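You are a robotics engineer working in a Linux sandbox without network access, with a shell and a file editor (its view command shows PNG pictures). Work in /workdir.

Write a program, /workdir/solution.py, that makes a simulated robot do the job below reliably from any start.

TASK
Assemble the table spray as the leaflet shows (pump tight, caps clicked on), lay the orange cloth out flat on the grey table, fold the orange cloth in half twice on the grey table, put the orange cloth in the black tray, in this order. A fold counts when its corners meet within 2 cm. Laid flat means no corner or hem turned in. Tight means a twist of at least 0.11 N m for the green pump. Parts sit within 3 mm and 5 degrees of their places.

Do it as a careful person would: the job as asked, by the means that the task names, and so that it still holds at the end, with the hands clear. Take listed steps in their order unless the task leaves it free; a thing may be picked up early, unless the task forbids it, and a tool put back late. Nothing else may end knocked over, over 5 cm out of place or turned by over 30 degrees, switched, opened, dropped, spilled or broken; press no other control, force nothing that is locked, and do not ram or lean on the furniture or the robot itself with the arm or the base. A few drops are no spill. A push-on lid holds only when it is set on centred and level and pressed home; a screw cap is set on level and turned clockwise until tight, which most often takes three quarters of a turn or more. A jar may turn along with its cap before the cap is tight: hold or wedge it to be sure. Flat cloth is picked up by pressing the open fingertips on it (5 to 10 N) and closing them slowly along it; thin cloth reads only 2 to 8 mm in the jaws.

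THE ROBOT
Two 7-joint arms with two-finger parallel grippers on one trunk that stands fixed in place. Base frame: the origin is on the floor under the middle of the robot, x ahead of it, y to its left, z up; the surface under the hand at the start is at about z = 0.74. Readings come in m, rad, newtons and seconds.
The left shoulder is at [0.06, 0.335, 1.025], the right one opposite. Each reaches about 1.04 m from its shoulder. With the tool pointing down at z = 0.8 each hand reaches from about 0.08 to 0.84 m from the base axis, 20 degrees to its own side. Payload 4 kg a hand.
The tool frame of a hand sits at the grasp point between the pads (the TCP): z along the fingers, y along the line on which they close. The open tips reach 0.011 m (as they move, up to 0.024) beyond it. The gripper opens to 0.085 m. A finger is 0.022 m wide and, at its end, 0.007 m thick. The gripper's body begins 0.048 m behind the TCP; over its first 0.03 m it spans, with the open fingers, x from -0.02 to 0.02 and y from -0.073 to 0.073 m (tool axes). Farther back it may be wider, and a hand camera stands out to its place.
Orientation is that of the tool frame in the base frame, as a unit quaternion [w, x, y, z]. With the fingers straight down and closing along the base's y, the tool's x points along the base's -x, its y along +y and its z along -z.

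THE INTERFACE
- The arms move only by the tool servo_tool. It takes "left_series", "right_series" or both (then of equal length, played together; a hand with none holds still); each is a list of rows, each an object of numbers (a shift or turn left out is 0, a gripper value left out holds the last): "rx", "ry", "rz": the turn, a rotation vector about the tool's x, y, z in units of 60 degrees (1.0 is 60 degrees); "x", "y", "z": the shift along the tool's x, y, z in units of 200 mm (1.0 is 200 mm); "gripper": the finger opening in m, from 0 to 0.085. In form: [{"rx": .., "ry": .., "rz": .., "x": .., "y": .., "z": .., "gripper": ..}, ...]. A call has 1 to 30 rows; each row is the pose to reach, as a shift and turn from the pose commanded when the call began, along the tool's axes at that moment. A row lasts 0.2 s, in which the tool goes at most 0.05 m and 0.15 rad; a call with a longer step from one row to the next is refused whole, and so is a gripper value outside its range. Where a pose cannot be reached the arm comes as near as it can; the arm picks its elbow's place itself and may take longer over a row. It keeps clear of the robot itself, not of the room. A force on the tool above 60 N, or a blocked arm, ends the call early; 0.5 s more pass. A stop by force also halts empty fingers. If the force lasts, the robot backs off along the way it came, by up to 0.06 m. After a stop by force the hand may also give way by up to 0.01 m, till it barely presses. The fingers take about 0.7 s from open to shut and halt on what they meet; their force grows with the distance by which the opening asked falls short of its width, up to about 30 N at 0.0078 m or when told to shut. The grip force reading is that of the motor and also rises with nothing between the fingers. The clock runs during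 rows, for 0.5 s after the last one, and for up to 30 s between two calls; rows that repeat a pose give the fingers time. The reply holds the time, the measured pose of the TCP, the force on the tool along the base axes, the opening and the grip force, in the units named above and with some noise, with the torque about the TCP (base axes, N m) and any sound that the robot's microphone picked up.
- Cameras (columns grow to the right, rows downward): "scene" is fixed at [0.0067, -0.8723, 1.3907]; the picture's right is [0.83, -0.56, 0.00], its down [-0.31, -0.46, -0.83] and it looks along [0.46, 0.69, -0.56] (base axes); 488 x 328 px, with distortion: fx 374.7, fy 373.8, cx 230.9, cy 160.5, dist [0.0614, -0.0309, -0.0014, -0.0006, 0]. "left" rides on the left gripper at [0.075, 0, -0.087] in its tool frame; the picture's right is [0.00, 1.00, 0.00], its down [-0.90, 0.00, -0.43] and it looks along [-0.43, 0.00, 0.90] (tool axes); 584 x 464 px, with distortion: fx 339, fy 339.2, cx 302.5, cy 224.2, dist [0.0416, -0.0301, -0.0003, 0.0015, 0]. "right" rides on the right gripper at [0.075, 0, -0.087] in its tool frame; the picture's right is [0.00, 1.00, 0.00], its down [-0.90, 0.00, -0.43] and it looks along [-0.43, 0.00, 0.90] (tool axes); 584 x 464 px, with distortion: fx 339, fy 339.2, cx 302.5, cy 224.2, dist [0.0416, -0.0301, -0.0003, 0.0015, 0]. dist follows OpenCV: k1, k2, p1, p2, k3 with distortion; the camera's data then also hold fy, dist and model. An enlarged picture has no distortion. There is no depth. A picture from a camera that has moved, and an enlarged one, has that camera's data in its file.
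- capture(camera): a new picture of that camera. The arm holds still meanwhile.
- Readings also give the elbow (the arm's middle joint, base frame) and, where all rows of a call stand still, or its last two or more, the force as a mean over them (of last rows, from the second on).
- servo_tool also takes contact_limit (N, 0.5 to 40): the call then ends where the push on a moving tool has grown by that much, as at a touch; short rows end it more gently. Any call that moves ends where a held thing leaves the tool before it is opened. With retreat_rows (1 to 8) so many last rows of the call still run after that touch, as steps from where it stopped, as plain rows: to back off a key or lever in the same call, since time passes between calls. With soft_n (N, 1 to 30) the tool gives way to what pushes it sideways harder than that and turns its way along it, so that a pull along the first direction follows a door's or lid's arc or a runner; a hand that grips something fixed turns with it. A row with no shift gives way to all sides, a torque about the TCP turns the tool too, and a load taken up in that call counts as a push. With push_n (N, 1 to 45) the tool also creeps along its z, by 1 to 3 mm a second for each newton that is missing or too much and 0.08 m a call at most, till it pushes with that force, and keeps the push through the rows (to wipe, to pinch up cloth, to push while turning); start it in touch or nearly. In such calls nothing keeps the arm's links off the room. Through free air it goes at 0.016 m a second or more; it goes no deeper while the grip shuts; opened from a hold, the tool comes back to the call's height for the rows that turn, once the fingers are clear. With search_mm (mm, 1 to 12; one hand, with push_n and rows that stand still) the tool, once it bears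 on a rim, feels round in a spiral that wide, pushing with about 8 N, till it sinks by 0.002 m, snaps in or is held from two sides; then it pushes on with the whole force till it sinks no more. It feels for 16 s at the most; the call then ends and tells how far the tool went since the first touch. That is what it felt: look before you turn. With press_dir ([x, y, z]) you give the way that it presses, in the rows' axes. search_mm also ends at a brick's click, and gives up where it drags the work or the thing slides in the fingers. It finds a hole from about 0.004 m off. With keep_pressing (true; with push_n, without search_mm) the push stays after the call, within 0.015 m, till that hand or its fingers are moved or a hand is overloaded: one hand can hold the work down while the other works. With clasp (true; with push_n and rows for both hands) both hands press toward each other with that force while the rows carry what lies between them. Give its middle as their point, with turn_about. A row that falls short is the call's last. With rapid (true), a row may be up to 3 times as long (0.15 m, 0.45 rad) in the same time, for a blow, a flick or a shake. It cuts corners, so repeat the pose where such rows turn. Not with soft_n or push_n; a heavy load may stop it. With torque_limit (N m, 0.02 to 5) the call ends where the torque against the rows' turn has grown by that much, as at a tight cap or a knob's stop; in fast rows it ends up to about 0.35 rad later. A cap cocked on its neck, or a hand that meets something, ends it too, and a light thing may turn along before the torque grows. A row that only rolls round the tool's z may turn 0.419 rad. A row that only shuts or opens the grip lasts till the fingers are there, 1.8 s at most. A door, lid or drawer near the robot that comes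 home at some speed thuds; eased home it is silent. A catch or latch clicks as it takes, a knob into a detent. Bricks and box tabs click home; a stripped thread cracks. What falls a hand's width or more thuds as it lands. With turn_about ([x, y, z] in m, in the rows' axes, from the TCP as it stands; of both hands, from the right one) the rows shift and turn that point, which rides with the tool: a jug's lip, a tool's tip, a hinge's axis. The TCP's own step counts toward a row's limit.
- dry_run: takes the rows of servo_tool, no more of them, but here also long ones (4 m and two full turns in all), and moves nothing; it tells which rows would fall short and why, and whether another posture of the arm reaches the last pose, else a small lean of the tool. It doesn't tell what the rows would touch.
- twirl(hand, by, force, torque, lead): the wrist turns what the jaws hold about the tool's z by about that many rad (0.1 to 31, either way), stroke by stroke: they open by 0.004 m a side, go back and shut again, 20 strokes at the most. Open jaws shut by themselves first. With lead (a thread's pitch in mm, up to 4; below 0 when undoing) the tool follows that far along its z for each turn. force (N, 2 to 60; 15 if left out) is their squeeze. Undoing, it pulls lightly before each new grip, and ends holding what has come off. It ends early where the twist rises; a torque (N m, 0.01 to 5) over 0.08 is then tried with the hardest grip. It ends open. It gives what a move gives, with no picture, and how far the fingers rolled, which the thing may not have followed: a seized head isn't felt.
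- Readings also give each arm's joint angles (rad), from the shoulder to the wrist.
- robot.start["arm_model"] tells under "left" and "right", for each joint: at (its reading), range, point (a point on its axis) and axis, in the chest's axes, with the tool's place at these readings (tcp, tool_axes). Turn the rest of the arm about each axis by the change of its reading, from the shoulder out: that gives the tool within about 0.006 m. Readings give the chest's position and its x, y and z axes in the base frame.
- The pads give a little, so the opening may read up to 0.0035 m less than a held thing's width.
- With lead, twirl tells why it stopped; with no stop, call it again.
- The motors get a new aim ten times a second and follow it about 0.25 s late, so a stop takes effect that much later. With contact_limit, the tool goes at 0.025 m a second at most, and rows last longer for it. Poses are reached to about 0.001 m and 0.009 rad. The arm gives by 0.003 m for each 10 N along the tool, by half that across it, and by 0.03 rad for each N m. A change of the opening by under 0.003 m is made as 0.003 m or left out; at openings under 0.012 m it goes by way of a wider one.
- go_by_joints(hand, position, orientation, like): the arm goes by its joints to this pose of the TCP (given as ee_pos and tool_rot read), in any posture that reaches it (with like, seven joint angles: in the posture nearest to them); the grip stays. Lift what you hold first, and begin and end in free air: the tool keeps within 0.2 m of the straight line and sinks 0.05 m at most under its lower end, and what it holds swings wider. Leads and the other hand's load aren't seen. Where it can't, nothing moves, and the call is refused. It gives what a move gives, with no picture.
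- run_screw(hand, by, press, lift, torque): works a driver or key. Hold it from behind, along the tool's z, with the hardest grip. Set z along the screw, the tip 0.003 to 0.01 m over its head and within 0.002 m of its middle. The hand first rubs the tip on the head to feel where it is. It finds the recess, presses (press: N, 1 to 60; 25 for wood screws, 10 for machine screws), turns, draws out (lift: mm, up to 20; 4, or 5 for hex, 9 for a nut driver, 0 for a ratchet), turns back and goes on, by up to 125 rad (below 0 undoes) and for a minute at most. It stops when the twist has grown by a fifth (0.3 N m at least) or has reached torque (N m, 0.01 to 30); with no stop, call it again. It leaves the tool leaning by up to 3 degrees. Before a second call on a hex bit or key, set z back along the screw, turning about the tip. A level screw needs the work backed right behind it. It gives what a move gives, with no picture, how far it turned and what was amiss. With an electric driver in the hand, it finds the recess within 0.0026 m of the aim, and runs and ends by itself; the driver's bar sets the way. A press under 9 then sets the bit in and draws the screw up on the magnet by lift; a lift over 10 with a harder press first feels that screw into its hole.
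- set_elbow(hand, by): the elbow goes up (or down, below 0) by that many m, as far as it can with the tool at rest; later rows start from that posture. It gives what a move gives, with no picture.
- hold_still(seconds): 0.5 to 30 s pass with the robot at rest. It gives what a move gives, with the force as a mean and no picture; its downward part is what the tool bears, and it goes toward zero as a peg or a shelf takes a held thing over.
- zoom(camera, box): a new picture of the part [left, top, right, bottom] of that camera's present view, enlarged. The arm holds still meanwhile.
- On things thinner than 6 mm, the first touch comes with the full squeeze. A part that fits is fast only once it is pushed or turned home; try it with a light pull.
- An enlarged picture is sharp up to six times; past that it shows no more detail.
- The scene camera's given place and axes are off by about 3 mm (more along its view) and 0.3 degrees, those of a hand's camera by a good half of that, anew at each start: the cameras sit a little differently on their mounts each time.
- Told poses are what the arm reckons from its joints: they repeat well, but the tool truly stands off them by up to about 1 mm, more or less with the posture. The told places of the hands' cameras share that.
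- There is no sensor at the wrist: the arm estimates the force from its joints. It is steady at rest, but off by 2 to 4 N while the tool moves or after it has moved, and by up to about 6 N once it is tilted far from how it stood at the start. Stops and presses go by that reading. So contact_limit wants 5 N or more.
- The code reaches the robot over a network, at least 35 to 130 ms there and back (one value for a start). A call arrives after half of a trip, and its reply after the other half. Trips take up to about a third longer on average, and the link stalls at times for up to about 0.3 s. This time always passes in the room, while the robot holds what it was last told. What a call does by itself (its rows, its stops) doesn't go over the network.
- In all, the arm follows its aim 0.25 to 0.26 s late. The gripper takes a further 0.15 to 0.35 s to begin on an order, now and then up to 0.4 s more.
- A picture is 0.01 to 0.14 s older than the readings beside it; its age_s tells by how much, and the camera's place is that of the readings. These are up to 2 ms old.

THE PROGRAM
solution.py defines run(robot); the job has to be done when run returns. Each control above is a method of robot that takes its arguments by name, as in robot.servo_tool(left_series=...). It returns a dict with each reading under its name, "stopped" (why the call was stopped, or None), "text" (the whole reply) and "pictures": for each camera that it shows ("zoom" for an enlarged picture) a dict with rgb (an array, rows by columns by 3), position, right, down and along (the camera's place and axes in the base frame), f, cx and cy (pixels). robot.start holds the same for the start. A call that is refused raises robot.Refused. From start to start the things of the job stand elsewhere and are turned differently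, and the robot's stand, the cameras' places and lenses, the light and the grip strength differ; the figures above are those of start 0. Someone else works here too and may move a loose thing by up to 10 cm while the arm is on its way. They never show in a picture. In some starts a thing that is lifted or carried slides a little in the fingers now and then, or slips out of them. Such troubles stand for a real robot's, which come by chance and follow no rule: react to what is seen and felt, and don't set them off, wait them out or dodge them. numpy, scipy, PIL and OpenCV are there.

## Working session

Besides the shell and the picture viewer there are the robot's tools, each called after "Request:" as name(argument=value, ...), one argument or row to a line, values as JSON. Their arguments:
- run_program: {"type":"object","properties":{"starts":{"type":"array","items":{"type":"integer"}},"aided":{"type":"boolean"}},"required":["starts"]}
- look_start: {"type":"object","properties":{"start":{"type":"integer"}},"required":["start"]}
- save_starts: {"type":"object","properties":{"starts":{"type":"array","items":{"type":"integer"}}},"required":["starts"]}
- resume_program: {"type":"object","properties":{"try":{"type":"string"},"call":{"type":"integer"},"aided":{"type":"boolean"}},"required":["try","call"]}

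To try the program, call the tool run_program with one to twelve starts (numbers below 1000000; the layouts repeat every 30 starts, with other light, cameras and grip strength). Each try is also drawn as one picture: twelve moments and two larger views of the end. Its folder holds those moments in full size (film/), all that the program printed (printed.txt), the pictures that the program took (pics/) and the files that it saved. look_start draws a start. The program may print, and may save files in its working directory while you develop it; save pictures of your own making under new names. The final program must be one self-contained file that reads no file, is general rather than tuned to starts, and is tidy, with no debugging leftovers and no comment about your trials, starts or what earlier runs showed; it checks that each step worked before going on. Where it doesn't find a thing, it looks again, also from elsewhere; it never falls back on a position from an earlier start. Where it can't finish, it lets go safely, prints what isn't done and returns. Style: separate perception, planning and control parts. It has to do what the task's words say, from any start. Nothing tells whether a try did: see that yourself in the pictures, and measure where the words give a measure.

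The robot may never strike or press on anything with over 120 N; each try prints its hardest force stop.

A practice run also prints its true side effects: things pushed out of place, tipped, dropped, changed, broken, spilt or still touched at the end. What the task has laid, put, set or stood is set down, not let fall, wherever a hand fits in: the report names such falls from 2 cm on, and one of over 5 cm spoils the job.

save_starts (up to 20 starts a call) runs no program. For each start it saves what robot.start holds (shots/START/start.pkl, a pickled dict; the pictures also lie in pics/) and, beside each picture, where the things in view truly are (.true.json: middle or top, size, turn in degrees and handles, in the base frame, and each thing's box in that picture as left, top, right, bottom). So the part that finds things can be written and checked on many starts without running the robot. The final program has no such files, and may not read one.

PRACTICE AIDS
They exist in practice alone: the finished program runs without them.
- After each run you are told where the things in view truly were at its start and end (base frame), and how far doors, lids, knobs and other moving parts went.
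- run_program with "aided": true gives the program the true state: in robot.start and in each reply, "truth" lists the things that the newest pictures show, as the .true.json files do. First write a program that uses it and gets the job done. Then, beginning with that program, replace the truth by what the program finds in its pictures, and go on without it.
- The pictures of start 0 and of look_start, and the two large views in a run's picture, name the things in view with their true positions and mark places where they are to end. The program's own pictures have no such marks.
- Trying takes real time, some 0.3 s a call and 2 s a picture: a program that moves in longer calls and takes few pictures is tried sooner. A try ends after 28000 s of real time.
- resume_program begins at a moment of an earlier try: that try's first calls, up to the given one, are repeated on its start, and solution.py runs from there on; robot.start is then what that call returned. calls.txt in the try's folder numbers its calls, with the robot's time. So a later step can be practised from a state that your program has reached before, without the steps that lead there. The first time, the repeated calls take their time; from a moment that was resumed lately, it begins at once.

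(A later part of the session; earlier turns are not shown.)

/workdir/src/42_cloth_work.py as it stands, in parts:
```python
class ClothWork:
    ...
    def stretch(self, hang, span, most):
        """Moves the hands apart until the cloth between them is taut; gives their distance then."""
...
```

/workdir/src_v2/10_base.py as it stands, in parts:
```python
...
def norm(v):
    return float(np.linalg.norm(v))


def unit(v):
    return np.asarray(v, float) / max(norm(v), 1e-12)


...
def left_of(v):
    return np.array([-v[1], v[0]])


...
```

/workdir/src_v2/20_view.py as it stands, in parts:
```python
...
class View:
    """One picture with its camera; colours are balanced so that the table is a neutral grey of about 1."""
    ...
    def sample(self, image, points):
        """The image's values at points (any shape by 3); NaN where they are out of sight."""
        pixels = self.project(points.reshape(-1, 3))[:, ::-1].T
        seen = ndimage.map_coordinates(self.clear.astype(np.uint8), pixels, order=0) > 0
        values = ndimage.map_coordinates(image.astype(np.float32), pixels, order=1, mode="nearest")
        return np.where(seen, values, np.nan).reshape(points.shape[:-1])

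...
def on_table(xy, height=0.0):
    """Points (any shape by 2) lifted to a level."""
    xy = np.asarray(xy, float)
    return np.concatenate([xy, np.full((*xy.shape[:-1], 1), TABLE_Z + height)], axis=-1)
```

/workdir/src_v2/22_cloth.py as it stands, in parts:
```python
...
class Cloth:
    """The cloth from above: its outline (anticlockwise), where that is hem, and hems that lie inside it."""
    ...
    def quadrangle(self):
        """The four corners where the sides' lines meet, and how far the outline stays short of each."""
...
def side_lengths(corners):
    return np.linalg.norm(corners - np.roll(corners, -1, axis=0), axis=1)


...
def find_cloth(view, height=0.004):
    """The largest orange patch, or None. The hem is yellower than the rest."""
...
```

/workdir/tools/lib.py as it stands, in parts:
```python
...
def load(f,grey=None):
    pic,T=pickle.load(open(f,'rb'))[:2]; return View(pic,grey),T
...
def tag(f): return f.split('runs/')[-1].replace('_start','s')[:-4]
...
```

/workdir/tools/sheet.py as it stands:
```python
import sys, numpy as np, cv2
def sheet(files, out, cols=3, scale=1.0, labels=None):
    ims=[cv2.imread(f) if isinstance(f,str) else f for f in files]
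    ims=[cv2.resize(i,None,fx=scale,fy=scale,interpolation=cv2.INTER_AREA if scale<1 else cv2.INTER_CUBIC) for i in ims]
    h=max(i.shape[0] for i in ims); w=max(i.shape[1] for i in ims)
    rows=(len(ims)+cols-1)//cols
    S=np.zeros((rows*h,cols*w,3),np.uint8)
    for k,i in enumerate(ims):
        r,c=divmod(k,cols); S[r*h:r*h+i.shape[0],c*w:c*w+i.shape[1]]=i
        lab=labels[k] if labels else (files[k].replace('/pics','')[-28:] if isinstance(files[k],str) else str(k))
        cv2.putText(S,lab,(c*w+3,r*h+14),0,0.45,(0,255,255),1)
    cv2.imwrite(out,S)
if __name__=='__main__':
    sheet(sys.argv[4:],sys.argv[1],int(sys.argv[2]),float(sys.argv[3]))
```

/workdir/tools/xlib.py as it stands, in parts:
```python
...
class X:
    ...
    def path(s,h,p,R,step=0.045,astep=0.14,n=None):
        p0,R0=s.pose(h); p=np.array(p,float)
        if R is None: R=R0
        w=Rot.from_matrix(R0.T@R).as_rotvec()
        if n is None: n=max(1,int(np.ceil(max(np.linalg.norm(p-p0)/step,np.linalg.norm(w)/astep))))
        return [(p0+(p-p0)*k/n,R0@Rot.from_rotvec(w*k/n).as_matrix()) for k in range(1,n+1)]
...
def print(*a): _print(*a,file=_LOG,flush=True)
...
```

```bash
cd /workdir && cat src/43_assembly.py; cat dev/common.py dev/fake.py dev/f2.py dev/vars.py dev/st1.py
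```

```text
class Assembly:
    """Puts the ring, the pump, the button and the cover on the bottle."""

    def __init__(self, arms, room):
        self.arms, self.room = arms, room
        self.hold = None                          # the right hand's pose while it has the bottle
        self.squint = np.zeros(2)                 # the left camera's error, in axes that turn with the hand
        self.top = BOTTLE                         # the part whose mark shows on the bottle
        self.seated = None                        # the left hand's pose once the part in it is on its seat
        self.taken = None                         # its pose where it took the part
        self.tilt = 0.0                           # of the left hand against the part in it

    # ---- looking

    def sight(self, part, xy, height, yaw):
        """The exact place of the part's mark, if it is near xy."""
        for _ in range(3):
            self.arms.go({"left": sight_pose(xy, height, yaw)})
            view = self.arms.capture("left")
            clearness, seen = find_part([view], part, xy - 0.05, xy + 0.05, height=height)
            if clearness < FAINT_MARK:
                return None
            if norm(seen - view.origin[:2]) < 0.0055:
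                seen = centre_mark(self.arms.zoom("left", view, on_table([seen], height), 50), part, seen, height)
                return None if seen is None else seen - self.squint @ [heading(yaw), heading(yaw + 90)]
            xy = seen
        return None

    def still_there(self, side, part, xy, height):
        """A last glance before the hand goes down."""
        view = self.arms.capture(side)
        (here, _), (around, seen) = (find_part([view], part, xy - span, xy + span, height=height) for span in (0.005, 0.04))
        return around > 0.5 * FAINT_MARK and (here > 0.85 * around or norm(seen - xy) < 0.012)

    @property
    def top_height(self):
        return self.top.seat + self.top.mark_height

    def find_bottle(self, yaw=None):
        """Measures where the bottle stands, and looks round if it has gone."""
        room = self.room
        for attempt in range(4):
            way = yaw if yaw is not None else plan_attitude(
                lambda yaw, _: [sight_pose(room.places[BOTTLE], self.top_height, yaw)], 0.04, room.solids(), self.hold)[1]
            xy = self.sight(self.top, room.places[BOTTLE], self.top_height, way)
            if xy is not None:
                room.note(BOTTLE, xy)
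                return xy
            self.look_round(BOTTLE, attempt)
        raise Trouble("the bottle is not to be seen standing")

    def calibrate(self):
        """Measures the bottle from two opposite sides; half the difference is the camera's error."""
        room = self.room
        for _ in range(3):
            yaw = plan_attitude(lambda yaw, _: [sight_pose(room.places[BOTTLE], BOTTLE.height, yaw + turn)
                                                for turn in (0.0, 180.0)], 0.085, room.solids())[1]
            first, second = self.find_bottle(yaw), self.find_bottle(yaw + 180.0)
            if norm(first - second) < 0.011:
                self.squint = np.array([heading(yaw), heading(yaw + 90)]) @ (first - second) / 2
                return room.note(BOTTLE, (first + second) / 2)
        raise Trouble("the camera's pictures do not agree")

    def look_round(self, missed, attempt):
        """Finds the loose things anew, each time from other places; every other time, not where one was missed."""
        self.let_bottle_go()
        room, views = self.room, look_down(self.arms, ["left"], VIEW_SHIFTS[attempt % len(VIEW_SHIFTS)])["left"]
        for part in {missed, *room.places}:
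            mark = (self.top, self.top_height) if part is BOTTLE else (part, None)
            ruled_out = [room.places[part]] if part is missed and part in room.places and attempt % 2 else []
            note_part(room, views, part, *mark, ruled_out)

    def search(self, part, attempt):
        """Looks round for a loose part; if that did not help, moves the cloth, which may lie on it."""
        if attempt % 3 == 1 and part is not PUMP:
            self.let_bottle_go()
            ClothWork(self.arms, self.room).move_aside()
        self.look_round(part, attempt)

    # ---- the bottle

    def shift_bottle(self, spot, yaw):
        """Carries the bottle to the spot, so near the table that it would stay upright if it slipped."""
        arms, room = self.arms, self.room
        grasp = grip_pose(BOTTLE, room.places[BOTTLE], room.bottle_height - BOTTLE.height, yaw)
        goal = grasp.shifted(np.r_[spot - room.places[BOTTLE], 0.0])
        if self.close_on(self.top, room.places[BOTTLE], self.top_height, grasp, 0.062):
            arms.move("left", grasp.raised(0.004), speed=0.004)
            arms.move("left", goal.raised(0.004), speed=0.012, contact_limit=8)
            arms.move("left", arms.pose("left").at_z(goal.p[2] - 0.002), speed=0.002, contact_limit=5)
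            room.note(BOTTLE, arms.pose("left").p[:2])
        arms.grip("left", 0.062)
        arms.move("left", arms.pose("left").raised(0.07), speed=GENTLE)
        self.find_bottle()

    def hold_bottle(self):
        arms, room = self.arms, self.room
        for _ in range(4):
            margin, pose = plan_hold(room.places[BOTTLE], room)
            if margin < -0.004:
                break
            if (arms.go({"right": pose.raised(room.bottle_height + 0.012)}, 0.085)
                    and self.still_there("right", self.top, room.places[BOTTLE], self.top_height)):
                if not arms.move("right", pose, speed=0.015, contact_limit=12)["stopped"]:
                    arms.stand(["right"], [0.056, 0.05, 0.046, 0.042, 0.0, 0.0])
                self.hold = pose
                arms.busy.add("right")
                if self.gripping("right", BOTTLE):
                    return
                self.let_bottle_go()
            self.find_bottle()
        raise Trouble("the bottle cannot be held")

    def let_bottle_go(self):
        if self.hold is not None:
            self.arms.go({"left": parked("left")})
            self.arms.grip("right", 0.085)
            self.arms.move("right", self.hold.raised(self.room.bottle_height + 0.012), speed=GENTLE)
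            self.hold = None
            self.arms.busy.clear()

    # ---- the parts

    def gripping(self, side, part):
        return -0.0045 < self.arms.opening(side) - 2 * part.radius < 0.0015

    def close_on(self, part, xy, height, grasp, opening):
        """Goes down round the part whose mark is at xy and that height, and shuts the fingers."""
        arms = self.arms
        if not (arms.go({"left": grasp.raised(0.06)}, opening) and self.still_there("left", part, xy, height)):
            return False
        for _ in range(2):
            if arms.miss("left", grasp) > 0.002:
                arms.move("left", grasp, speed=SLOW, contact_limit=7)
        if arms.miss("left", grasp) > 0.002:
            return False
        arms.settle("left", grasp)
        return arms.grip("left", 0.0) > 0.008

    def choose_attitude(self, part):
        """The yaw and tilt for taking the part; the right hand makes way if that helps."""
        margin, *attitude = plan_pick(part, self.room, self.hold)
        alone = plan_pick(part, self.room, None)
        if margin >= min(0.006, alone[0]):
            return attitude
        self.let_bottle_go()
        return alone[1:]

    def take(self, part):
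        arms, room, misses = self.arms, self.room, 0
        for _ in range(9):
            xy = None
            if part in room.places:
                yaw, tilt = self.choose_attitude(part)
                xy = self.sight(part, room.places[part], part.stands + part.mark_height, yaw)
            if xy is None:
                self.search(part, misses)
                misses += 1
                continue
            room.note(part, xy)
            grasp = grip_pose(part, xy, part.stands, yaw, tilt)
            if self.close_on(part, xy, part.stands + part.mark_height, grasp, open_for(part)) and self.gripping("left", part):
                arms.move("left", grasp.raised(0.095 if part is PUMP else 0.01), speed=0.012)
                if self.gripping("left", part):
                    del room.places[part]
                    self.tilt, self.taken = tilt, grasp
                    return
            arms.grip("left", open_for(part))
        raise Trouble(f"the {part.name} cannot be taken")

    def put_back(self):
        """Sets a part that is still in the left hand down where it was taken."""
        arms = self.arms
        if self.taken is not None and 0.008 < arms.opening("left") < 0.034 and arms.state["left_finger_force"] > 10:
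            arms.travel({"left": self.taken.raised(0.1)})
            arms.move("left", self.taken, speed=SLOW, contact_limit=6)
            arms.grip("left", arms.opening("left") + 0.02)

    def bring(self, part):
        """Lowers the part onto the bottle till it bears; tells whether it is still in the hand."""
        arms, room = self.arms, self.room
        for _ in range(4):
            if self.hold is None:
                self.find_bottle()
                self.hold_bottle()
            yaw = plan_fitting(part, room, self.hold, self.tilt)
            xy = self.find_bottle(yaw)
            if not self.gripping("left", part):
                return False
            if self.hold is not None:
                above = grip_pose(part, xy, room.bottle_height + 0.008, yaw, self.tilt)
                self.seated = grip_pose(part, xy, part.seat, yaw, self.tilt)
                arms.move("left", above.at_z(max(arms.pose("left").p[2], above.p[2])), above, speed=GENTLE)
                arms.settle("left", above, 0.0003)
                if self.gripping("left", part):
                    arms.move("left", self.seated, speed=0.004, contact_limit=6)
                return self.gripping("left", part)
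        raise Trouble("the bottle does not stay in the hand")

    def short_of_seat(self):
        return self.arms.pose("left").p[2] - self.seated.p[2]

    def push(self, force, rows=8, **options):
        down = [float(value) for value in self.arms.pose("left").axes.T @ -UP]
        self.arms.stand(["left"], [0.0] * rows, push_n=force, press_dir=down, **options)

    def feel_in(self, force, enough):
        """Feels for the way in, in ever wider spirals, till the part is that near its seat."""
        for width in (3, 6):
            if self.short_of_seat() > enough:
                self.push(force, 3, search_mm=width)

    def leave(self, part):
        self.arms.grip("left", 2 * part.radius + 0.012)
        self.arms.move("left", self.arms.pose("left").raised(0.06), speed=GENTLE)
        self.room.bottle_height = max(self.room.bottle_height, part.seat + part.height)

    def slip_on(self, part):
        self.feel_in(5, 0.003)
        self.leave(part)
        return True

    def twirl(self, by, torque):
        """Turns the pump; tells whether the twist rose to that torque."""
        reply = self.arms.call("twirl", hand="left", by=by, force=15.0, torque=torque, lead=math.copysign(3.0, by))
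        return "twist" in (reply["stopped"] or "")

    def screw_on(self, part):
        self.feel_in(6, 0.0095)
        tight = any(self.twirl(16.0, 0.16) for _ in range(2))
        if tight:
            self.twirl(0.5, 0.25)
        self.leave(part)
        return tight

    def clicked(self):
        return any("snap" in sound or "click" in sound for sound in self.arms.sounds)

    def click_on(self, part):
        """Pushes the cap home; if no click is heard, presses it with the fingertips and feels how high it stands."""
        arms = self.arms
        arms.sounds.clear()
        self.push(14)
        if not self.clicked():
            self.push(22)
            self.feel_in(22, 0.0025)
        self.leave(part)
        if self.clicked():
            return True
        top = fingertips(self.room.places[BOTTLE], part.seat + part.height, self.seated.yaw)
        arms.grip("left", 0.0)
        arms.move("left", top.raised(0.015), top.raised(-0.003), speed=0.004, contact_limit=6)
        pressed = arms.pose("left").p[2] > top.p[2] - 0.002
        if pressed:
            self.push(28, 10)
        home = pressed and abs(arms.pose("left").p[2] - top.p[2]) < 0.002
        arms.move("left", self.seated.raised(0.06), speed=GENTLE, grip=open_for(part))
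        return home

    def gap_below(self, part):
        """How far the part stands off its seat, by comparison with the ring; None if it is not on the bottle."""
        xy = self.room.places[BOTTLE]
        if part is BUTTON:                        # it shows only from above
            return 0.0 if self.still_there("left", part, xy, part.seat + part.height) else None
        view = self.arms.capture("right")
        gap, ring_gap = gap_below(view, part, xy), gap_below(view, RING, xy)
        return None if None in (gap, ring_gap) else gap - min(ring_gap, 0.007)

    def take_again(self, part, gap):
        """Grips a part that sits on the bottle but is not fast; a pump that went on askew is undone."""
        arms = self.arms
        arms.move("left", self.seated.raised(0.05), self.seated.raised(gap), speed=SLOW, grip=open_for(part))
        arms.grip("left", 0.0)
        if part is PUMP and gap > 0.002:
            self.twirl(-8.0, 0.3)
            arms.grip("left", 0.0)
            self.push(5)

    def mount(self, part, fasten):
        """Fits the part and checks it; one that got lost on the way is looked for on the table."""
        for attempt in range(3):
            self.take(part)
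            for _ in range(3 if self.bring(part) else 0):
                fast, gap = fasten(part), self.gap_below(part)
                if gap is None:
                    break
                if fast and gap < 0.0025:
                    return
                self.take_again(part, gap)
            self.arms.grip("left", open_for(part))
            self.look_round(part, attempt)
        raise Trouble(f"the {part.name} does not go on")

    def run(self):
        self.calibrate()
        station = plan_station(self.room)
        if station is not None:
            self.shift_bottle(*station)
        try:
            for part, fasten in ((RING, self.slip_on), (PUMP, self.screw_on), (BUTTON, self.click_on), (COVER, self.click_on)):
                self.mount(part, fasten)
                if part in (PUMP, COVER):
                    self.top = part
        finally:
            self.put_back()
            self.let_bottle_go()
        self.find_bottle()

    def set_aside(self, mat):
        """Takes the finished spray out of the cloth's way."""
        def worth(spot):
            return min(spot[1] - mat.y, 0.33) - 0.05 * norm(spot - self.room.places[BOTTLE])

        for _ in range(2):
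            plan = next(plan_shift(self.room, worth), None) if worth(self.room.places[BOTTLE]) < 0.27 else None
            if plan is not None and worth(plan[0]) > worth(self.room.places[BOTTLE]) + 0.02:
                self.shift_bottle(*plan)


import pickle, time, json, traceback, os
_LOG=open('log.txt','w'); _J=open('data.jsonl','w'); CTX={}
def log(*a): print(*a,file=_LOG,flush=True)
TRUTH={}
np.set_printoptions(precision=4,suppress=True,linewidth=200)
def mm(a): return np.round(np.array(a)*1000).astype(int).tolist()
NM=dict(zip(PARTS,("white mister bottle","yellow neck ring","green pump","spray button","blue cover")))
def corners(): return np.array(TRUTH['orange cloth']['own_corners']) if 'orange cloth' in TRUTH else np.zeros((4,3))
def rec(**k):
    t=TRUTH.get('orange cloth',{}); print(json.dumps(dict(CTX,n=_N[0],C=corners(),open=t.get('lies_open'),top=t.get('top_z'),**k),default=lambda a:np.asarray(a).tolist()),file=_J,flush=True)
def err1():
    C=corners()[:,:2]; return min(max(norm(C[0]-C[1]),norm(C[2]-C[3])),max(norm(C[0]-C[3]),norm(C[1]-C[2])))
def err2():
    C=corners()[:,:2]; return max(norm(a-b) for a in C for b in C)
_call=Arms.call
_N=[0]
def _logged(self,control,**kw):
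    rep=_call(self,control,**kw); _N[0]+=1
    for t in rep.get('truth') or []: TRUTH[t['name']]=t
    if control not in('capture','zoom'):
        sides=[s for s in SIDES if s+'_series' in kw or kw.get('hand')==s]
        opt={k:v for k,v in kw.items() if not k.endswith('series')}
        s=''.join(f" {h[0].upper()} {rep[h+'_ee_pos']} y{self.pose(h).yaw:.0f} l{np.round(self.pose(h).lean)} J{np.round(rep[h+'_joint angles'],1).tolist()} F{rep[h+'_wrist_force']} o{rep[h+'_opening']} g{rep[h+'_finger_force']:.0f}" for h in sides)
        extra={k:v for k,v in rep.items() if not k.startswith(('left_','right_','chest','left joints','right joints')) and k not in('text','truth','pictures','time_s','stopped') and not k.startswith('stopped in')}
        log(f"  [{_N[0]}] {rep['time_s']} {control[:5]} {opt or ''}{s} {(rep['stopped'] or '').replace('the force on the tool changed by as much as was asked','TOUCH').replace('stopped in row','r').split('; the commanded pose now')[0][:160]} {extra or ''}")
        if CTX.get('stage') in('f1','f2','st'): rec(tag='call',hands={h:[*rep[h+'_ee_pos'],rep[h+'_opening']] for h in sides})
    return rep
Arms.call=_logged
_PIC=[None]; _vinit=View.__init__
def _init(self,p,grey=None): _PIC[0]=p; _vinit(self,p,grey)
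View.__init__=_init
def wrap(owner,name,after,before=None):
    G=owner if isinstance(owner,dict) else None
    old=G[name] if G else getattr(owner,name)
    def new(*a,**k):
        if before: before(*a,**k)
        r=old(*a,**k)
        try: after(r,*a,**k)
        except Exception: log('HOOKFAIL',traceback.format_exc())
        return r
    if G: G[name]=new
    else: setattr(owner,name,new)
def _save(kind): return lambda v,*a,**k: pickle.dump((_PIC[0],dict(TRUTH),v.grey),open(f'{_N[0]:03d}_{kind}.pkl','wb'))
wrap(Arms,'capture',_save('cap')); wrap(Arms,'zoom',_save('zoom'))
def _seen(c,W,*a):
    q,g=c.quadrangle(); st=CTX.get('stage','')
    rec(tag='seen'+st,quad=q,gaps=g,area=c.area,hem=c.hem.mean(),seams=len(c.seams),whole=bool(c.whole),spine=W.spine,tray=[*W.room.tray.xy,W.room.tray.angle])
    log('SEEN',st,'t',W.arms.state['time_s'],'sides',mm(side_lengths(q)),'gaps',mm(g),'area %.4f hem %.2f'%(c.area,c.hem.mean()),len(c.seams),c.whole,'| true',TRUTH.get('orange cloth',{}).get('lies_open'),'err1',mm(err1()),'err2',mm(err2()),'tray',mm(c.centre-W.room.tray.xy))
wrap(ClothWork,'look',_seen)
def _pinched(r,W,poses,*a): jaws=[W.arms.opening(s) for s in poses]; rec(tag='pinched',jaws=jaws,ok=r); log('PINCH',r,mm(jaws))
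wrap(ClothWork,'pinch',_pinched)
for _n,_s in (('flatten','lay'),('fold_once','f1'),('fold_again','f2'),('stow','st'),('shake_out','undo'),('move_aside','aside')):
    wrap(ClothWork,_n,(lambda *a:CTX.update(stage='lay')) if _s=='undo' else (lambda *a:None),lambda W,s=_s:(CTX.update(stage=s),log('STAGE',s,W.arms.state['time_s'])))
for _n in ('plan_first_fold','plan_second_fold','plan_stow'):
    wrap(globals(),_n,lambda r,*a,n=_n: CTX.get('stage')==dict(plan_first_fold='f1',plan_second_fold='f2',plan_stow='st')[n] and log('PLAN',n,mm(r[0])))
def HOOK(tag,part,*x):
    t=TRUTH.get(NM[part]); b=TRUTH.get(NM[BOTTLE])
    if t and b: log('HOOK',tag,part.name,*x,'rel',mm(np.array(t['centre'][:2])-b['centre'][:2]),'off',mm(t['foot_top_z'][0]-TABLE_Z-part.seat),'tilt',t['tilt'],'| bottle tilt',b['tilt'])
    else: log('HOOK',tag,part.name,*x)
wrap(Assembly,'bring',lambda r,A,p:HOOK('bears',p,r)); wrap(Assembly,'gap_below',lambda r,A,p:HOOK('gap',p,r)); wrap(Assembly,'take',lambda r,A,p:log('TOOK',p.name,A.tilt))
wrap(Assembly,'search',lambda r,A,p,k:log('SEARCHED',p.name,k)); wrap(Assembly,'still_there',lambda r,A,s,p,*a:r or log('GONE',s,p.name))
wrap(Arms,'unwind',lambda r,A,s:log('UNWOUND',s))
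wrap(globals(),'survey',lambda room,arms:log('ROOM',room.edge,room.leaflet,room.tray,{p.name:x for p,x in room.places.items()}))
wrap(globals(),'plan_mat',lambda m,*a:log('MAT',m))
def true_room(arms):
    arms.call('capture',camera='scene'); T=TRUTH
    import glob
    for f in sorted(glob.glob('/workdir/runs/0[123]*_start%s/*.pkl'%os.getcwd().split('start')[-1]))[:12]:
        for k,x in pickle.load(open(f,'rb'))[1].items(): T.setdefault(k,x)
    t=T['cloth tray']; e=T['grey table']['top'][0]-0.34
    l=T.get('leaflet',dict(centre=[e+0.5,T['grey table']['top'][1]+0.05],yaw=-90)); r=Room(e,T["grey table"]["top"][1]+0.6,Block(np.array(l['centre'][:2]),l['yaw']+90,LEAFLET_HALF,0.265,0.57),Block(np.array(t['top'][:2]),t['yaw'],(0.11,0.11),0.03))
    c=np.array(T['orange cloth']['corners'])[:,:2]
    r.cloth=Cloth(resampled(np.vstack([np.linspace(a,b,30) for a,b in zip(c,np.roll(c,-1,0))])),None,None,True)
    for p,n in NM.items():
        if n in T: r.note(p,np.array(T[n]['centre'][:2]))
    r.stand=np.array(T.get('pump stand',T['green pump'])['centre'][:2])
    r.mat=plan_mat(r.edge,r.fixtures())
    return r
BASE=dict(w=0.044,out=0.004,tin=4.,flap=0.037,arc=0.36,low=0.014,lean=0.,rel=0.07,aside=0.0,press=8.,iron=0,speed=0.012,relpress=0,over=0.0,rise=0.0,most=14.)
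exec(open('/workdir/dev/vars.py').read())
def run(robot):
    arms=Arms(robot); room=true_room(arms); W=ClothWork(arms,room)
    k=(int(os.path.basename(os.getcwd())[:3])-K0)%len(VARS); v=dict(BASE,**VARS[k])
    if v['rise']: v['tin']=math.degrees(math.asin(v['rise']/v['w']))
    try:
        CTX.update(stage='f1'); W.look(0.44,0.005); Q=W.corners; C0=corners(); CTX.update(stage='f2')
        (edge,outward,_),(goal,onward,_)=side_toward(Q,-LEFTWARD),side_toward(Q,LEFTWARD)
        op=left_of(outward)*np.sign(left_of(outward)@(C0[:,:2].mean(0)-Q.mean(0)))
        if v['iron']:
            crease=side_toward(Q,-op)[0]
            for a in v['iron']:
                p=fingertips(crease+op*0.006+outward*a,0.0,180.,opening=0.022)
                arms.go({'right':p.raised(0.04)},0.022) if a==v['iron'][0] else arms.move('right',p.raised(0.03))
                arms.move('right',p.raised(0.01),speed=0.012); arms.stand(['right'],[0.022]*7,push_n=15); arms.move('right',arms.pose('right').raised(0.03),speed=0.012)
        sc=Scoop(v['w'],v['out'],v['tin'],v['flap'],press=v['press']); edge=edge+op*v['aside']; goal=goal+op*v['aside']
        first,last=edge-outward*sc.bite,goal-onward*sc.flap; turn=nearest_turn(bearing(-onward)-bearing(outward),0.0); yaw=nearest_turn(bearing(outward)-90,180)
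        route=[sc.start(edge,outward,yaw)]
        for ph in np.linspace(0,np.pi,11)[1:]:
            sh=(1-math.cos(ph))/4+ph/(2*np.pi)
            route.append(fingertips(first+(last-first)*sh,v['arc']*norm(last-first)*math.sin(ph)+v['low']*sh,yaw+turn*sh,-outward*(sc.lean+(v['lean']-sc.lean)*sh)))
        if v['rise']:
            def slide(sides,ops,out,press):
                pose,o0=arms.pose('right'),arms.opening('right'); tip=pose.p+pose.axes[:,2]*tip_reach(o0); tr=[]
                for o in ops:
                    o=max(o,0.008); a=min(v['most'],math.degrees(math.asin(v['rise']/o)))
                    tr.append(replace(pose,lean=-out*a).placing([0,0,tip_reach(o0)],tip+np.r_[out,0]*(o-o0)/2))
                return not arms.play({'right':tr},{'right':ops},push_n=press)['stopped']
            W.slide_jaws=slide
        if W.scoop_up({'right':route},outward,sc):
            jaws=arms.opening('right')
            arms.move('right',*route[1:],speed=v['speed'],rest=1)
            if v['relpress']:
                arms.stand(['right'],[0.0]*5,push_n=v['relpress']); W.slide_jaws(['right'],[*np.arange(0.013,v['rel'],0.006),v['rel'],v['rel']],-outward,v['relpress'])
            W.let_go(['right'],v['rel'])
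            C=corners(); e=np.argsort(C0[:,:2]@outward); o=sorted(e[:2],key=lambda i:C0[i,2])+sorted(e[2:],key=lambda i:-C0[i,2])
            if 'ORD' in globals(): o=ORD
            d=C[o,:2]-C[o[:2],:2].mean(0)
            log('RESULT',VARS[k],'jaws',mm(jaws),'max',mm(err2()),'lag',mm(d@outward),'side',mm(d@op),'z',mm(C[o,2]-TABLE_Z),'top',mm(TRUTH['orange cloth']['top_z']-TABLE_Z),'base',mm((C[o[:2],:2]-C0[o[:2],:2]).mean(0)@outward))
    except Exception: log('FAILED',traceback.format_exc())
K0=50; ORD=[2,3,0,1]
VARS=[dict(rise=0.003),dict(rise=0.0042,most=18.),dict(rise=0.0035,w=0.052,flap=0.045),dict(tin=6.5)]
def run(robot):
    arms=Arms(robot); room=true_room(arms); W=ClothWork(arms,room)
    try:
        CTX.update(stage='f1'); W.look(0.44,0.005); W.fold_again(); W.stow()
    except Exception: log('FAILED',traceback.format_exc())
```

```bash
cd /workdir && ls runs | sed 's/_start.*//' | uniq -c | tail -32 | tr '\n' ' '; echo; ls runs/034_start*/ | head -12; cat tools/lib.py; cat tools/ed.py; cat tools/t33.py; du -sh runs; df -h /workdir | tail -1
```

```text
      1 022       1 023      12 024       1 025       1 026       1 027       1 028       1 029       1 030       1 031       1 032       1 033      12 034       1 035       1 036       1 037       1 038       1 039       1 040       1 041       1 042       1 043       1 044       1 045       1 046       1 047       1 048       1 049       1 050       1 051       1 052       1 053 
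runs/034_start101/:
003_cap.pkl
004_cap.pkl
006_cap.pkl
007_cap.pkl
013_cap.pkl
014_cap.pkl
016_cap.pkl
017_cap.pkl
023_cap.pkl
024_cap.pkl
026_cap.pkl
import glob,pickle,sys,os
for _f in sorted(glob.glob('/workdir/src/*.py')):
    exec(compile(open(_f).read(),_f,'exec'))
sys.path.insert(0,'/workdir/tools')
from sheet import sheet
np.set_printoptions(precision=4,suppress=True,linewidth=200)
def load(f,grey=None):
    pic,T=pickle.load(open(f,'rb'))[:2]; return View(pic,grey),T
def show(v): return np.clip(v.rgb[...,::-1]*150,0,255).astype(np.uint8).copy()
def ortho(v,img,c,half,res=0.001,h=0.004):
    g=np.arange(-half,half,res); P=np.stack(np.meshgrid(c[0]-g,c[1]-g,indexing='ij'),-1); P=on_table(P,h)
    if img.ndim==3: return np.nan_to_num(np.stack([v.sample(img[...,k],P) for k in range(3)],-1))
    return np.nan_to_num(v.sample(img,P))
def tag(f): return f.split('runs/')[-1].replace('_start','s')[:-4]
if os.path.exists('/workdir/v/a.png'): os.remove('/workdir/v/a.png')
def sub(f,a,b,n=1):
    f='/workdir/'+f; s=open(f).read(); assert a in s,(f,a); open(f,'w').write(s.replace(a,b,n))
def cut(f,a,b,new):
    f='/workdir/'+f; s=open(f).read(); i=s.index(a); j=s.index(b,i+1) if b else len(s); open(f,'w').write(s[:i]+new+s[j:])
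exec(open('/workdir/tools/lib.py').read())
import json
mm=lambda a: np.round(np.array(a)*1000).astype(int).tolist()
for d in sys.argv[1:]:
    try: R=[json.loads(l) for l in open(d+'/data.jsonl')]
    except Exception: continue
    for i,r in enumerate(R):
        if r['tag']!='seenf1' or r.get('way') is None or 'hanging' not in r['knack']: continue
        j=i-1
        while not R[j]['tag'].startswith('seen'): j-=1
        b=R[j]; C0=np.array(b['C']); C=np.array(r['C']); way=np.array(r['way']); k=r['knack']
        o=np.argsort(-C0[:,:2]@way); low=sorted(o[:2],key=lambda i:C0[i,1]); up=sorted(o[2:],key=lambda i:C0[i,1])
        D=(C[up]-C[low]); q=np.array(r['quad'])
        print(d[-11:],r['n'],f"w{way[0]:+.0f} o{k['opening']} t{k['taut']} d{k['drag']} l{k['lead']} lag",mm(D[:,:2]@way),'y',mm(D[:,1]),'z',mm(C[up,2]-TABLE_Z),'sides',mm(side_lengths(q)),'gaps',mm(r['gaps']),'seams',r['seams'],'c',mm(q.mean(0)-np.array(b['quad']).mean(0)))
3.7G	runs
/dev/vda        252G  5.1G   77G   7% /
```

```bash
cd /workdir && for d in runs/03[1-6]_start*; do echo $d $(grep -c 'SEEN f2' $d/log.txt) $(grep -c 'SEEN st' $d/log.txt) $(grep -c GONE $d/log.txt); done 2>/dev/null | tr '\n' ';'; d=$(ls -d runs/034_start* | head -1); grep -m2 -E '"tag": "seen(f2|st)' $d/data.jsonl | cut -c1-900; ls $d | sed 's/[0-9]*_//' | sort | uniq -c
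```

```text
runs/031_start60 1 1 0;runs/032_start60 1 1 0;runs/033_start60 1 0 0;runs/034_start101 3 2 0;runs/034_start102 1 1 0;runs/034_start107 2 2 0;runs/034_start110 3 3 0;runs/034_start113 0 0 0;runs/034_start115 3 1 0;runs/034_start118 5 1 0;runs/034_start93 2 2 0;runs/034_start94 2 2 0;runs/034_start95 3 3 0;runs/034_start96 1 1 0;runs/034_start99 4 2 0;runs/035_start60 1 1 0;runs/036_start60 1 1 0;{"cycle": 0, "stage": "f2", "knack": {"opening": 0.044, "outside": 0.004, "lean": 4.0, "thickness": 0.0045, "flap": 0.033, "inset": 0.0, "arc": 0.3, "press": 8.0, "aside": 0.0}, "way": [-0.016273506004174095, -0.9998675777333377], "way1": [0.9999140775628369, -0.013108680012152867], "n": 245, "C": [[0.308, 0.267, 0.743], [0.307, 0.284, 0.742], [0.311, 0.279, 0.755], [0.303, 0.265, 0.741]], "open": 0.28, "top": 0.768, "tag": "seenf2", "quad": [[0.45082496678056405, 0.2879251979052273], [0.30556196238734024, 0.28587348454894296], [0.2999180469424752, 0.13092936957572424], [0.44892469210971203, 0.13098216788465386]], "gaps": [0.0026439017364975354, 0.003862814509095322, 0.0011824263829309349, 0.0010528952746950938], "area": 0.022989082722375542, "hem": 0.4883720930232558, "seams": 73, "whole": true}
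{"cycle": 0, "stage": "st", "knack": {"opening": 0.044, "outside": 0.004, "lean": 4.0, "thickness": 0.0045, "flap": 0.033, "inset": 0.0, "arc": 0.3, "press": 8.0, "aside": 0.0}, "way": [0.18223552549214742, -0.9832549075639546], "way1": [0.9999140775628369, -0.013108680012152867], "way0": [-0.016273506004174095, -0.9998675777333377], "n": 259, "C": [[0.309, -0.189, 0.748], [0.304, -0.178, 0.749], [0.309, -0.186, 0.758], [0.303, -0.183, 0.745]], "open": 0.25, "top": 0.768, "tag": "seenst", "quad": [[0.4482222055189169, -0.1515102184501996], [0.30430440776728507, -0.1754456012932432], [0.33358621272011746, -0.3252087596316431], [0.47541530122787207, -0.29809159763689635]], "gaps": [0.001573670832020261, 0.0033136775254389633, 0.001691860439235561, 0.0037760354042867044], "area": 0.0212784781691584, "hem": 0.4589041095890411, "seams": 89, "whole": true}
      1 calls.txt
     59 cap.pkl
      1 data.jsonl
      1 film
      1 film.png
      1 log.txt
      1 pics
      1 printed.txt
      1 solution.py
     34 zoom.pkl
```

```bash
cd /workdir && cat > tools/t35.py <<'E'
exec(open('/workdir/tools/lib.py').read())
import json
mm=lambda a: np.round(np.array(a)*1000).astype(int).tolist()
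rows=[]
for d in sys.argv[1:]:
    try: R=[json.loads(l) for l in open(d+'/data.jsonl')]
    except Exception: continue
    for r in R:
        if r['tag'] not in('seenf2','seenst'): continue
        f=d+'/%03d_zoom.pkl'%r['n']
        if not os.path.exists(f): continue
        pic,T,grey=pickle.load(open(f,'rb')); v=View(pic,grey)
        c=find_cloth(v,0.01 if r['tag']=='seenf2' else 0.012)
        C=np.array(r['C'])[:,:2]; e=max(norm(a-b) for a in C for b in C)
        if c is None or c.area>0.032: continue
        rows.append((f,r['tag'],c,C,e,r.get('spine',r.get('way'))))
pickle.dump([(f,t,(c.outline,c.hem,c.seams,c.whole),C,e,s) for f,t,c,C,e,s in rows],open('/workdir/v/fold2.pkl','wb'))
print(len(rows))
E
python3 tools/t35.py runs/02[4-9]_start* runs/03[0-6]_start*
cat > tools/t36.py <<'E'
exec(open('/workdir/tools/lib.py').read())
mm=lambda a: np.round(np.array(a)*1000).astype(int).tolist()
D=pickle.load(open('/workdir/v/fold2.pkl','rb'))
out=[]
for f,t,c,C,e,s in D:
    c=Cloth(*c); q,g=c.quadrangle()
    idx=[int(np.argmin(np.linalg.norm(c.outline-x,axis=1))) for x in q]
    k=int(np.argmax([c.hem[c.stretch(i,-0.12,0.12)].mean() for i in idx]))
    kt=int(np.argmin(np.linalg.norm(q-C.mean(0),axis=1)))
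    q=np.roll(q,-k,0); feats=[]
    for a,b in ((1,3),(3,1)):
        u=unit(q[a]-q[0]); n=left_of(u); n=n*np.sign(n@(q[b]-q[0]))
        al,de=(c.seams-q[0])@u,(c.seams-q[0])@n
        m=(al>0.03)&(al<0.06)&(de<0.04)
        deep=np.percentile(de[m],85) if m.sum()>5 else 0.012
        feats+=[norm(q[b]-q[0]),deep,np.ptp(C@n)]
    out.append((e,f,t,k==kt,feats,g[k],len(c.seams),side_lengths(q)))
for e,f,t,ok,fe,g,ns,sl in sorted(out,key=lambda o:o[0]):
    print(tag(f)[:-5],t[4:],'err',mm(e),'' if ok else 'WRONG',mm(fe[:3]),mm(fe[3:]),'gap',mm(g),ns,mm(sl[1:3]))
E
python3 tools/t36.py
```

```text
81
029s60/015 f2 err 9  [147, 12, 9] [152, 14, 7] gap 2 88 [147, 147]
034s94/452 f2 err 10  [150, 12, 8] [150, 15, 8] gap 1 76 [147, 148]
034s107/280 st err 10  [149, 12, 3] [156, 15, 9] gap 2 109 [150, 152]
034s94/467 st err 11  [150, 12, 5] [154, 18, 11] gap 2 155 [148, 147]
034s102/406 st err 11  [148, 12, 8] [152, 14, 9] gap 2 113 [143, 146]
027s60/018 f2 err 12  [146, 12, 7] [150, 16, 11] gap 2 165 [147, 147]
034s101/259 st err 12  [146, 12, 5] [153, 16, 12] gap 3 89 [144, 149]
034s101/468 st err 13  [150, 12, 4] [152, 14, 12] gap 0 92 [144, 151]
029s60/028 st err 13  [151, 13, 9] [149, 17, 12] gap 4 238 [145, 146]
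024s70/363 st err 13  [158, 12, 12] [155, 13, 6] gap 7 109 [149, 148]
028s60/020 f2 err 14  [151, 12, 12] [149, 15, 12] gap 1 156 [148, 147]
034s110/491 st err 14  [151, 18, 12] [150, 15, 7] gap 1 225 [146, 145]
034s107/266 f2 err 14  [147, 12, 7] [151, 12, 13] gap 2 2 [150, 149]
032s60/015 f2 err 14  [147, 12, 7] [156, 17, 13] gap 2 180 [149, 149]
032s60/028 st err 14  [148, 12, 8] [152, 17, 14] gap 1 180 [143, 148]
034s110/293 st err 14  [149, 16, 14] [147, 12, 4] gap 3 104 [145, 145]
034s110/477 f2 err 14  [150, 21, 14] [150, 12, 5] gap 1 206 [149, 150]
034s93/542 st err 14  [149, 18, 13] [152, 16, 9] gap 3 359 [149, 152]
034s102/392 f2 err 14  [145, 12, 12] [148, 12, 11] gap 2 10 [149, 146]
034s101/454 f2 err 15  [149, 12, 4] [148, 36, 14] gap 0 292 [147, 135]
034s99/231 f2 err 15  [147, 16, 14] [148, 14, 7] gap 1 147 [148, 148]
034s96/351 st err 15  [157, 16, 13] [149, 18, 13] gap 3 352 [149, 149]
024s61/196 f2 err 16  [149, 12, 11] [152, 13, 13] gap 0 63 [146, 148]
034s110/279 f2 err 16  [152, 18, 16] [145, 12, 3] gap 1 116 [147, 150]
036s60/017 f2 err 16  [147, 14, 7] [154, 21, 15] gap 0 250 [148, 148]
034s95/475 f2 err 16  [148, 12, 10] [148, 22, 16] gap 3 180 [147, 146]
034s95/229 f2 err 17  [149, 17, 15] [151, 31, 12] gap 2 386 [148, 150]
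024s70/349 f2 err 17  [155, 12, 14] [148, 12, 10] gap 8 0 [146, 148]
024s70/256 f2 err 17  [148, 12, 7] [155, 15, 16] gap 6 68 [144, 150]
024s66/376 st err 17  [155, 12, 13] [158, 14, 13] gap 12 54 [147, 151]
024s70/270 st err 18  [154, 12, 9] [158, 18, 16] gap 5 156 [148, 153]
024s62/254 st err 18  [154, 12, 7] [148, 21, 18] gap 7 198 [149, 146]
036s60/030 st err 18  [149, 12, 8] [155, 24, 17] gap 0 225 [145, 147]
034s99/387 st err 18  [151, 17, 15] [150, 18, 15] gap 2 347 [147, 149]
024s68/343 st err 18  [152, 12, 11] [151, 12, 16] gap 1 0 [150, 148]
024s62/240 f2 err 19  [148, 12, 9] [151, 17, 17] gap 7 96 [147, 147]
034s99/373 f2 err 19  [150, 19, 16] [147, 15, 14] gap 0 291 [148, 149]
024s65/288 st err 19  [143, 12, 8] [150, 12, 17] gap 7 0 [147, 150]
024s65/317 st err 19  [144, 12, 8] [151, 12, 17] gap 8 0 [147, 150]
034s107/463 st err 19  [154, 19, 16] [153, 16, 13] gap 2 337 [149, 151]
034s107/449 f2 err 19  [149, 18, 14] [158, 12, 11] gap 8 288 [148, 139]
034s118/392 st err 19  [152, 22, 18] [151, 14, 7] gap 3 337 [149, 150]
034s101/245 f2 err 19  [145, 12, 7] [155, 13, 19] gap 4 73 [149, 157]
034s94/309 f2 err 19  [146, 12, 10] [157, 23, 19] gap 3 146 [149, 148]
034s95/243 st err 19  [155, 17, 17] [153, 24, 18] gap 5 286 [144, 150]
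033s60/015 f2 err 20  [146, 17, 13] [156, 22, 17] gap 1 315 [149, 147]
034s110/379 f2 err 20  [162, 23, 19] [147, 14, 8] gap 2 235 [147, 150]
034s110/393 st err 20  [155, 24, 20] [151, 14, 9] gap 5 326 [144, 142]
034s118/378 f2 err 20  [146, 20, 20] [152, 36, 3] gap 2 385 [149, 150]
034s115/509 f2 err 21  [146, 12, 12] [160, 26, 20] gap 6 122 [151, 148]
024s65/333 st err 21  [144, 12, 12] [145, 12, 21] gap 1 0 [149, 147]
034s93/528 f2 err 21  [152, 20, 19] [150, 12, 12] gap 2 229 [151, 151]
024s67/348 st err 21  [155, 12, 21] [149, 12, 11] gap 8 0 [150, 152]
024s68/328 f2 err 21  [149, 12, 11] [153, 12, 19] gap 4 0 [148, 149]
034s99/245 st err 21  [148, 14, 11] [158, 24, 21] gap 10 301 [148, 147]
034s115/523 st err 22  [150, 12, 14] [160, 24, 21] gap 8 151 [145, 148]
034s93/366 f2 err 23  [149, 18, 20] [160, 18, 21] gap 8 255 [149, 149]
024s61/212 st err 24  [145, 12, 20] [156, 17, 15] gap 0 129 [154, 147]
024s66/362 f2 err 24  [153, 12, 14] [157, 12, 23] gap 12 3 [149, 150]
034s95/346 f2 err 24  [149, 19, 16] [150, 20, 21] gap 3 385 [147, 148]
034s94/324 st err 24  [151, 35, 11] [159, 29, 24] gap 4 163 [148, 148]
031s60/015 f2 err 24  [147, 19, 15] [160, 28, 22] gap 6 306 [147, 148]
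034s96/337 f2 err 25  [159, 34, 18] [147, 36, 16] gap 6 472 [139, 150]
031s60/028 st err 25  [149, 17, 13] [160, 29, 24] gap 5 274 [149, 146]
034s93/380 st err 25 WRONG [146, 15, 22] [151, 12, 16] gap 2 285 [150, 146]
024s67/332 f2 err 25  [155, 13, 21] [147, 12, 15] gap 5 52 [141, 146]
024s67/363 st err 27  [146, 12, 24] [146, 12, 22] gap 8 1 [142, 151]
034s95/489 st err 29  [154, 34, 12] [159, 29, 27] gap 10 282 [146, 153]
024s72/205 f2 err 29  [151, 12, 9] [155, 12, 28] gap 5 0 [145, 149]
034s101/363 f2 err 30  [156, 30, 23] [172, 34, 16] gap 12 399 [149, 145]
034s95/360 st err 31  [154, 19, 17] [153, 26, 31] gap 11 490 [152, 150]
024s69/284 f2 err 32  [148, 12, 7] [156, 12, 32] gap 3 0 [147, 151]
024s67/236 f2 err 34  [148, 12, 6] [146, 12, 34] gap 1 0 [148, 146]
024s62/518 f2 err 37  [148, 12, 15] [163, 17, 35] gap 15 127 [144, 147]
024s68/224 f2 err 42  [159, 12, 23] [165, 12, 37] gap 15 56 [144, 149]
034s99/627 f2 err 46  [149, 36, 45] [148, 34, 13] gap 6 360 [150, 146]
024s67/252 st err 50  [132, 12, 35] [159, 12, 37] gap 2 0 [150, 156]
024s66/236 f2 err 54  [94, 5, 13] [187, 25, 50] gap 0 213 [149, 149]
024s67/379 st err 60  [141, 16, 12] [146, 12, 60] gap 10 28 [146, 158]
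024s69/300 st err 64  [135, 12, 14] [179, 12, 62] gap 3 0 [160, 158]
024s72/223 st err 147  [161, 12, 33] [207, 12, 146] gap 8 246 [246, 99]
```

```bash
cd /workdir && cat > tools/t37.py <<'E'
exec(open('/workdir/tools/lib.py').read())
mm=lambda a: np.round(np.array(a)*1000).astype(int).tolist()
D=pickle.load(open('/workdir/v/fold2.pkl','rb'))
ims=[]
want=sys.argv[1].split(',')
for f,t,c,C,e,s in sorted(D,key=lambda d:d[4]):
    if tag(f)[:-5] not in want: continue
    c=Cloth(*c); q,g=c.quadrangle()
    k=int(np.argmin(np.linalg.norm(q-C.mean(0),axis=1))); q=np.roll(q,-k,0)
    pic,T,grey=pickle.load(open(f,'rb')); v=View(pic,grey)
    u=unit(q[1]-q[0]); n=left_of(u); res=0.0004
    gr=np.arange(-0.012,0.085,res); P=q[0]+gr[:,None,None]*n+gr[None,:,None]*u
    im=np.nan_to_num(np.stack([v.sample(v.rgb[...,j],on_table(P,0.01)) for j in range(3)],-1))
    im=np.clip(im[...,::-1]*190,0,255).astype(np.uint8).copy()
    Z=np.array(T['orange cloth']['own_corners'])[:,2]
    for r,j in enumerate(np.argsort(Z)):
        p=(int(((C[j]-q[0])@u+0.012)/res),int(((C[j]-q[0])@n+0.012)/res))
        cv2.circle(im,p,2,[(255,0,0),(255,255,0),(0,255,0),(255,255,255)][r],-1)
    cv2.putText(im,tag(f)[:-5]+' e%d'%mm(e),(60,235),0,0.45,(0,0,0),1)
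    ims.append(im)
while len(ims)%5: ims.append(ims[0]*0)
cv2.imwrite('/workdir/v/a.png',np.vstack([np.hstack(ims[i:i+5]) for i in range(0,len(ims),5)]))
E
python3 tools/t37.py 034s94/452,034s102/406,034s107/266,034s101/454,036s60/017,034s95/229,034s99/387,034s118/378,024s65/333,034s93/528,034s99/245,034s93/366,024s61/212,034s95/346,034s93/380,024s67/332,024s67/363,024s72/205,024s67/236,034s96/337
```

```text
(no output)
```

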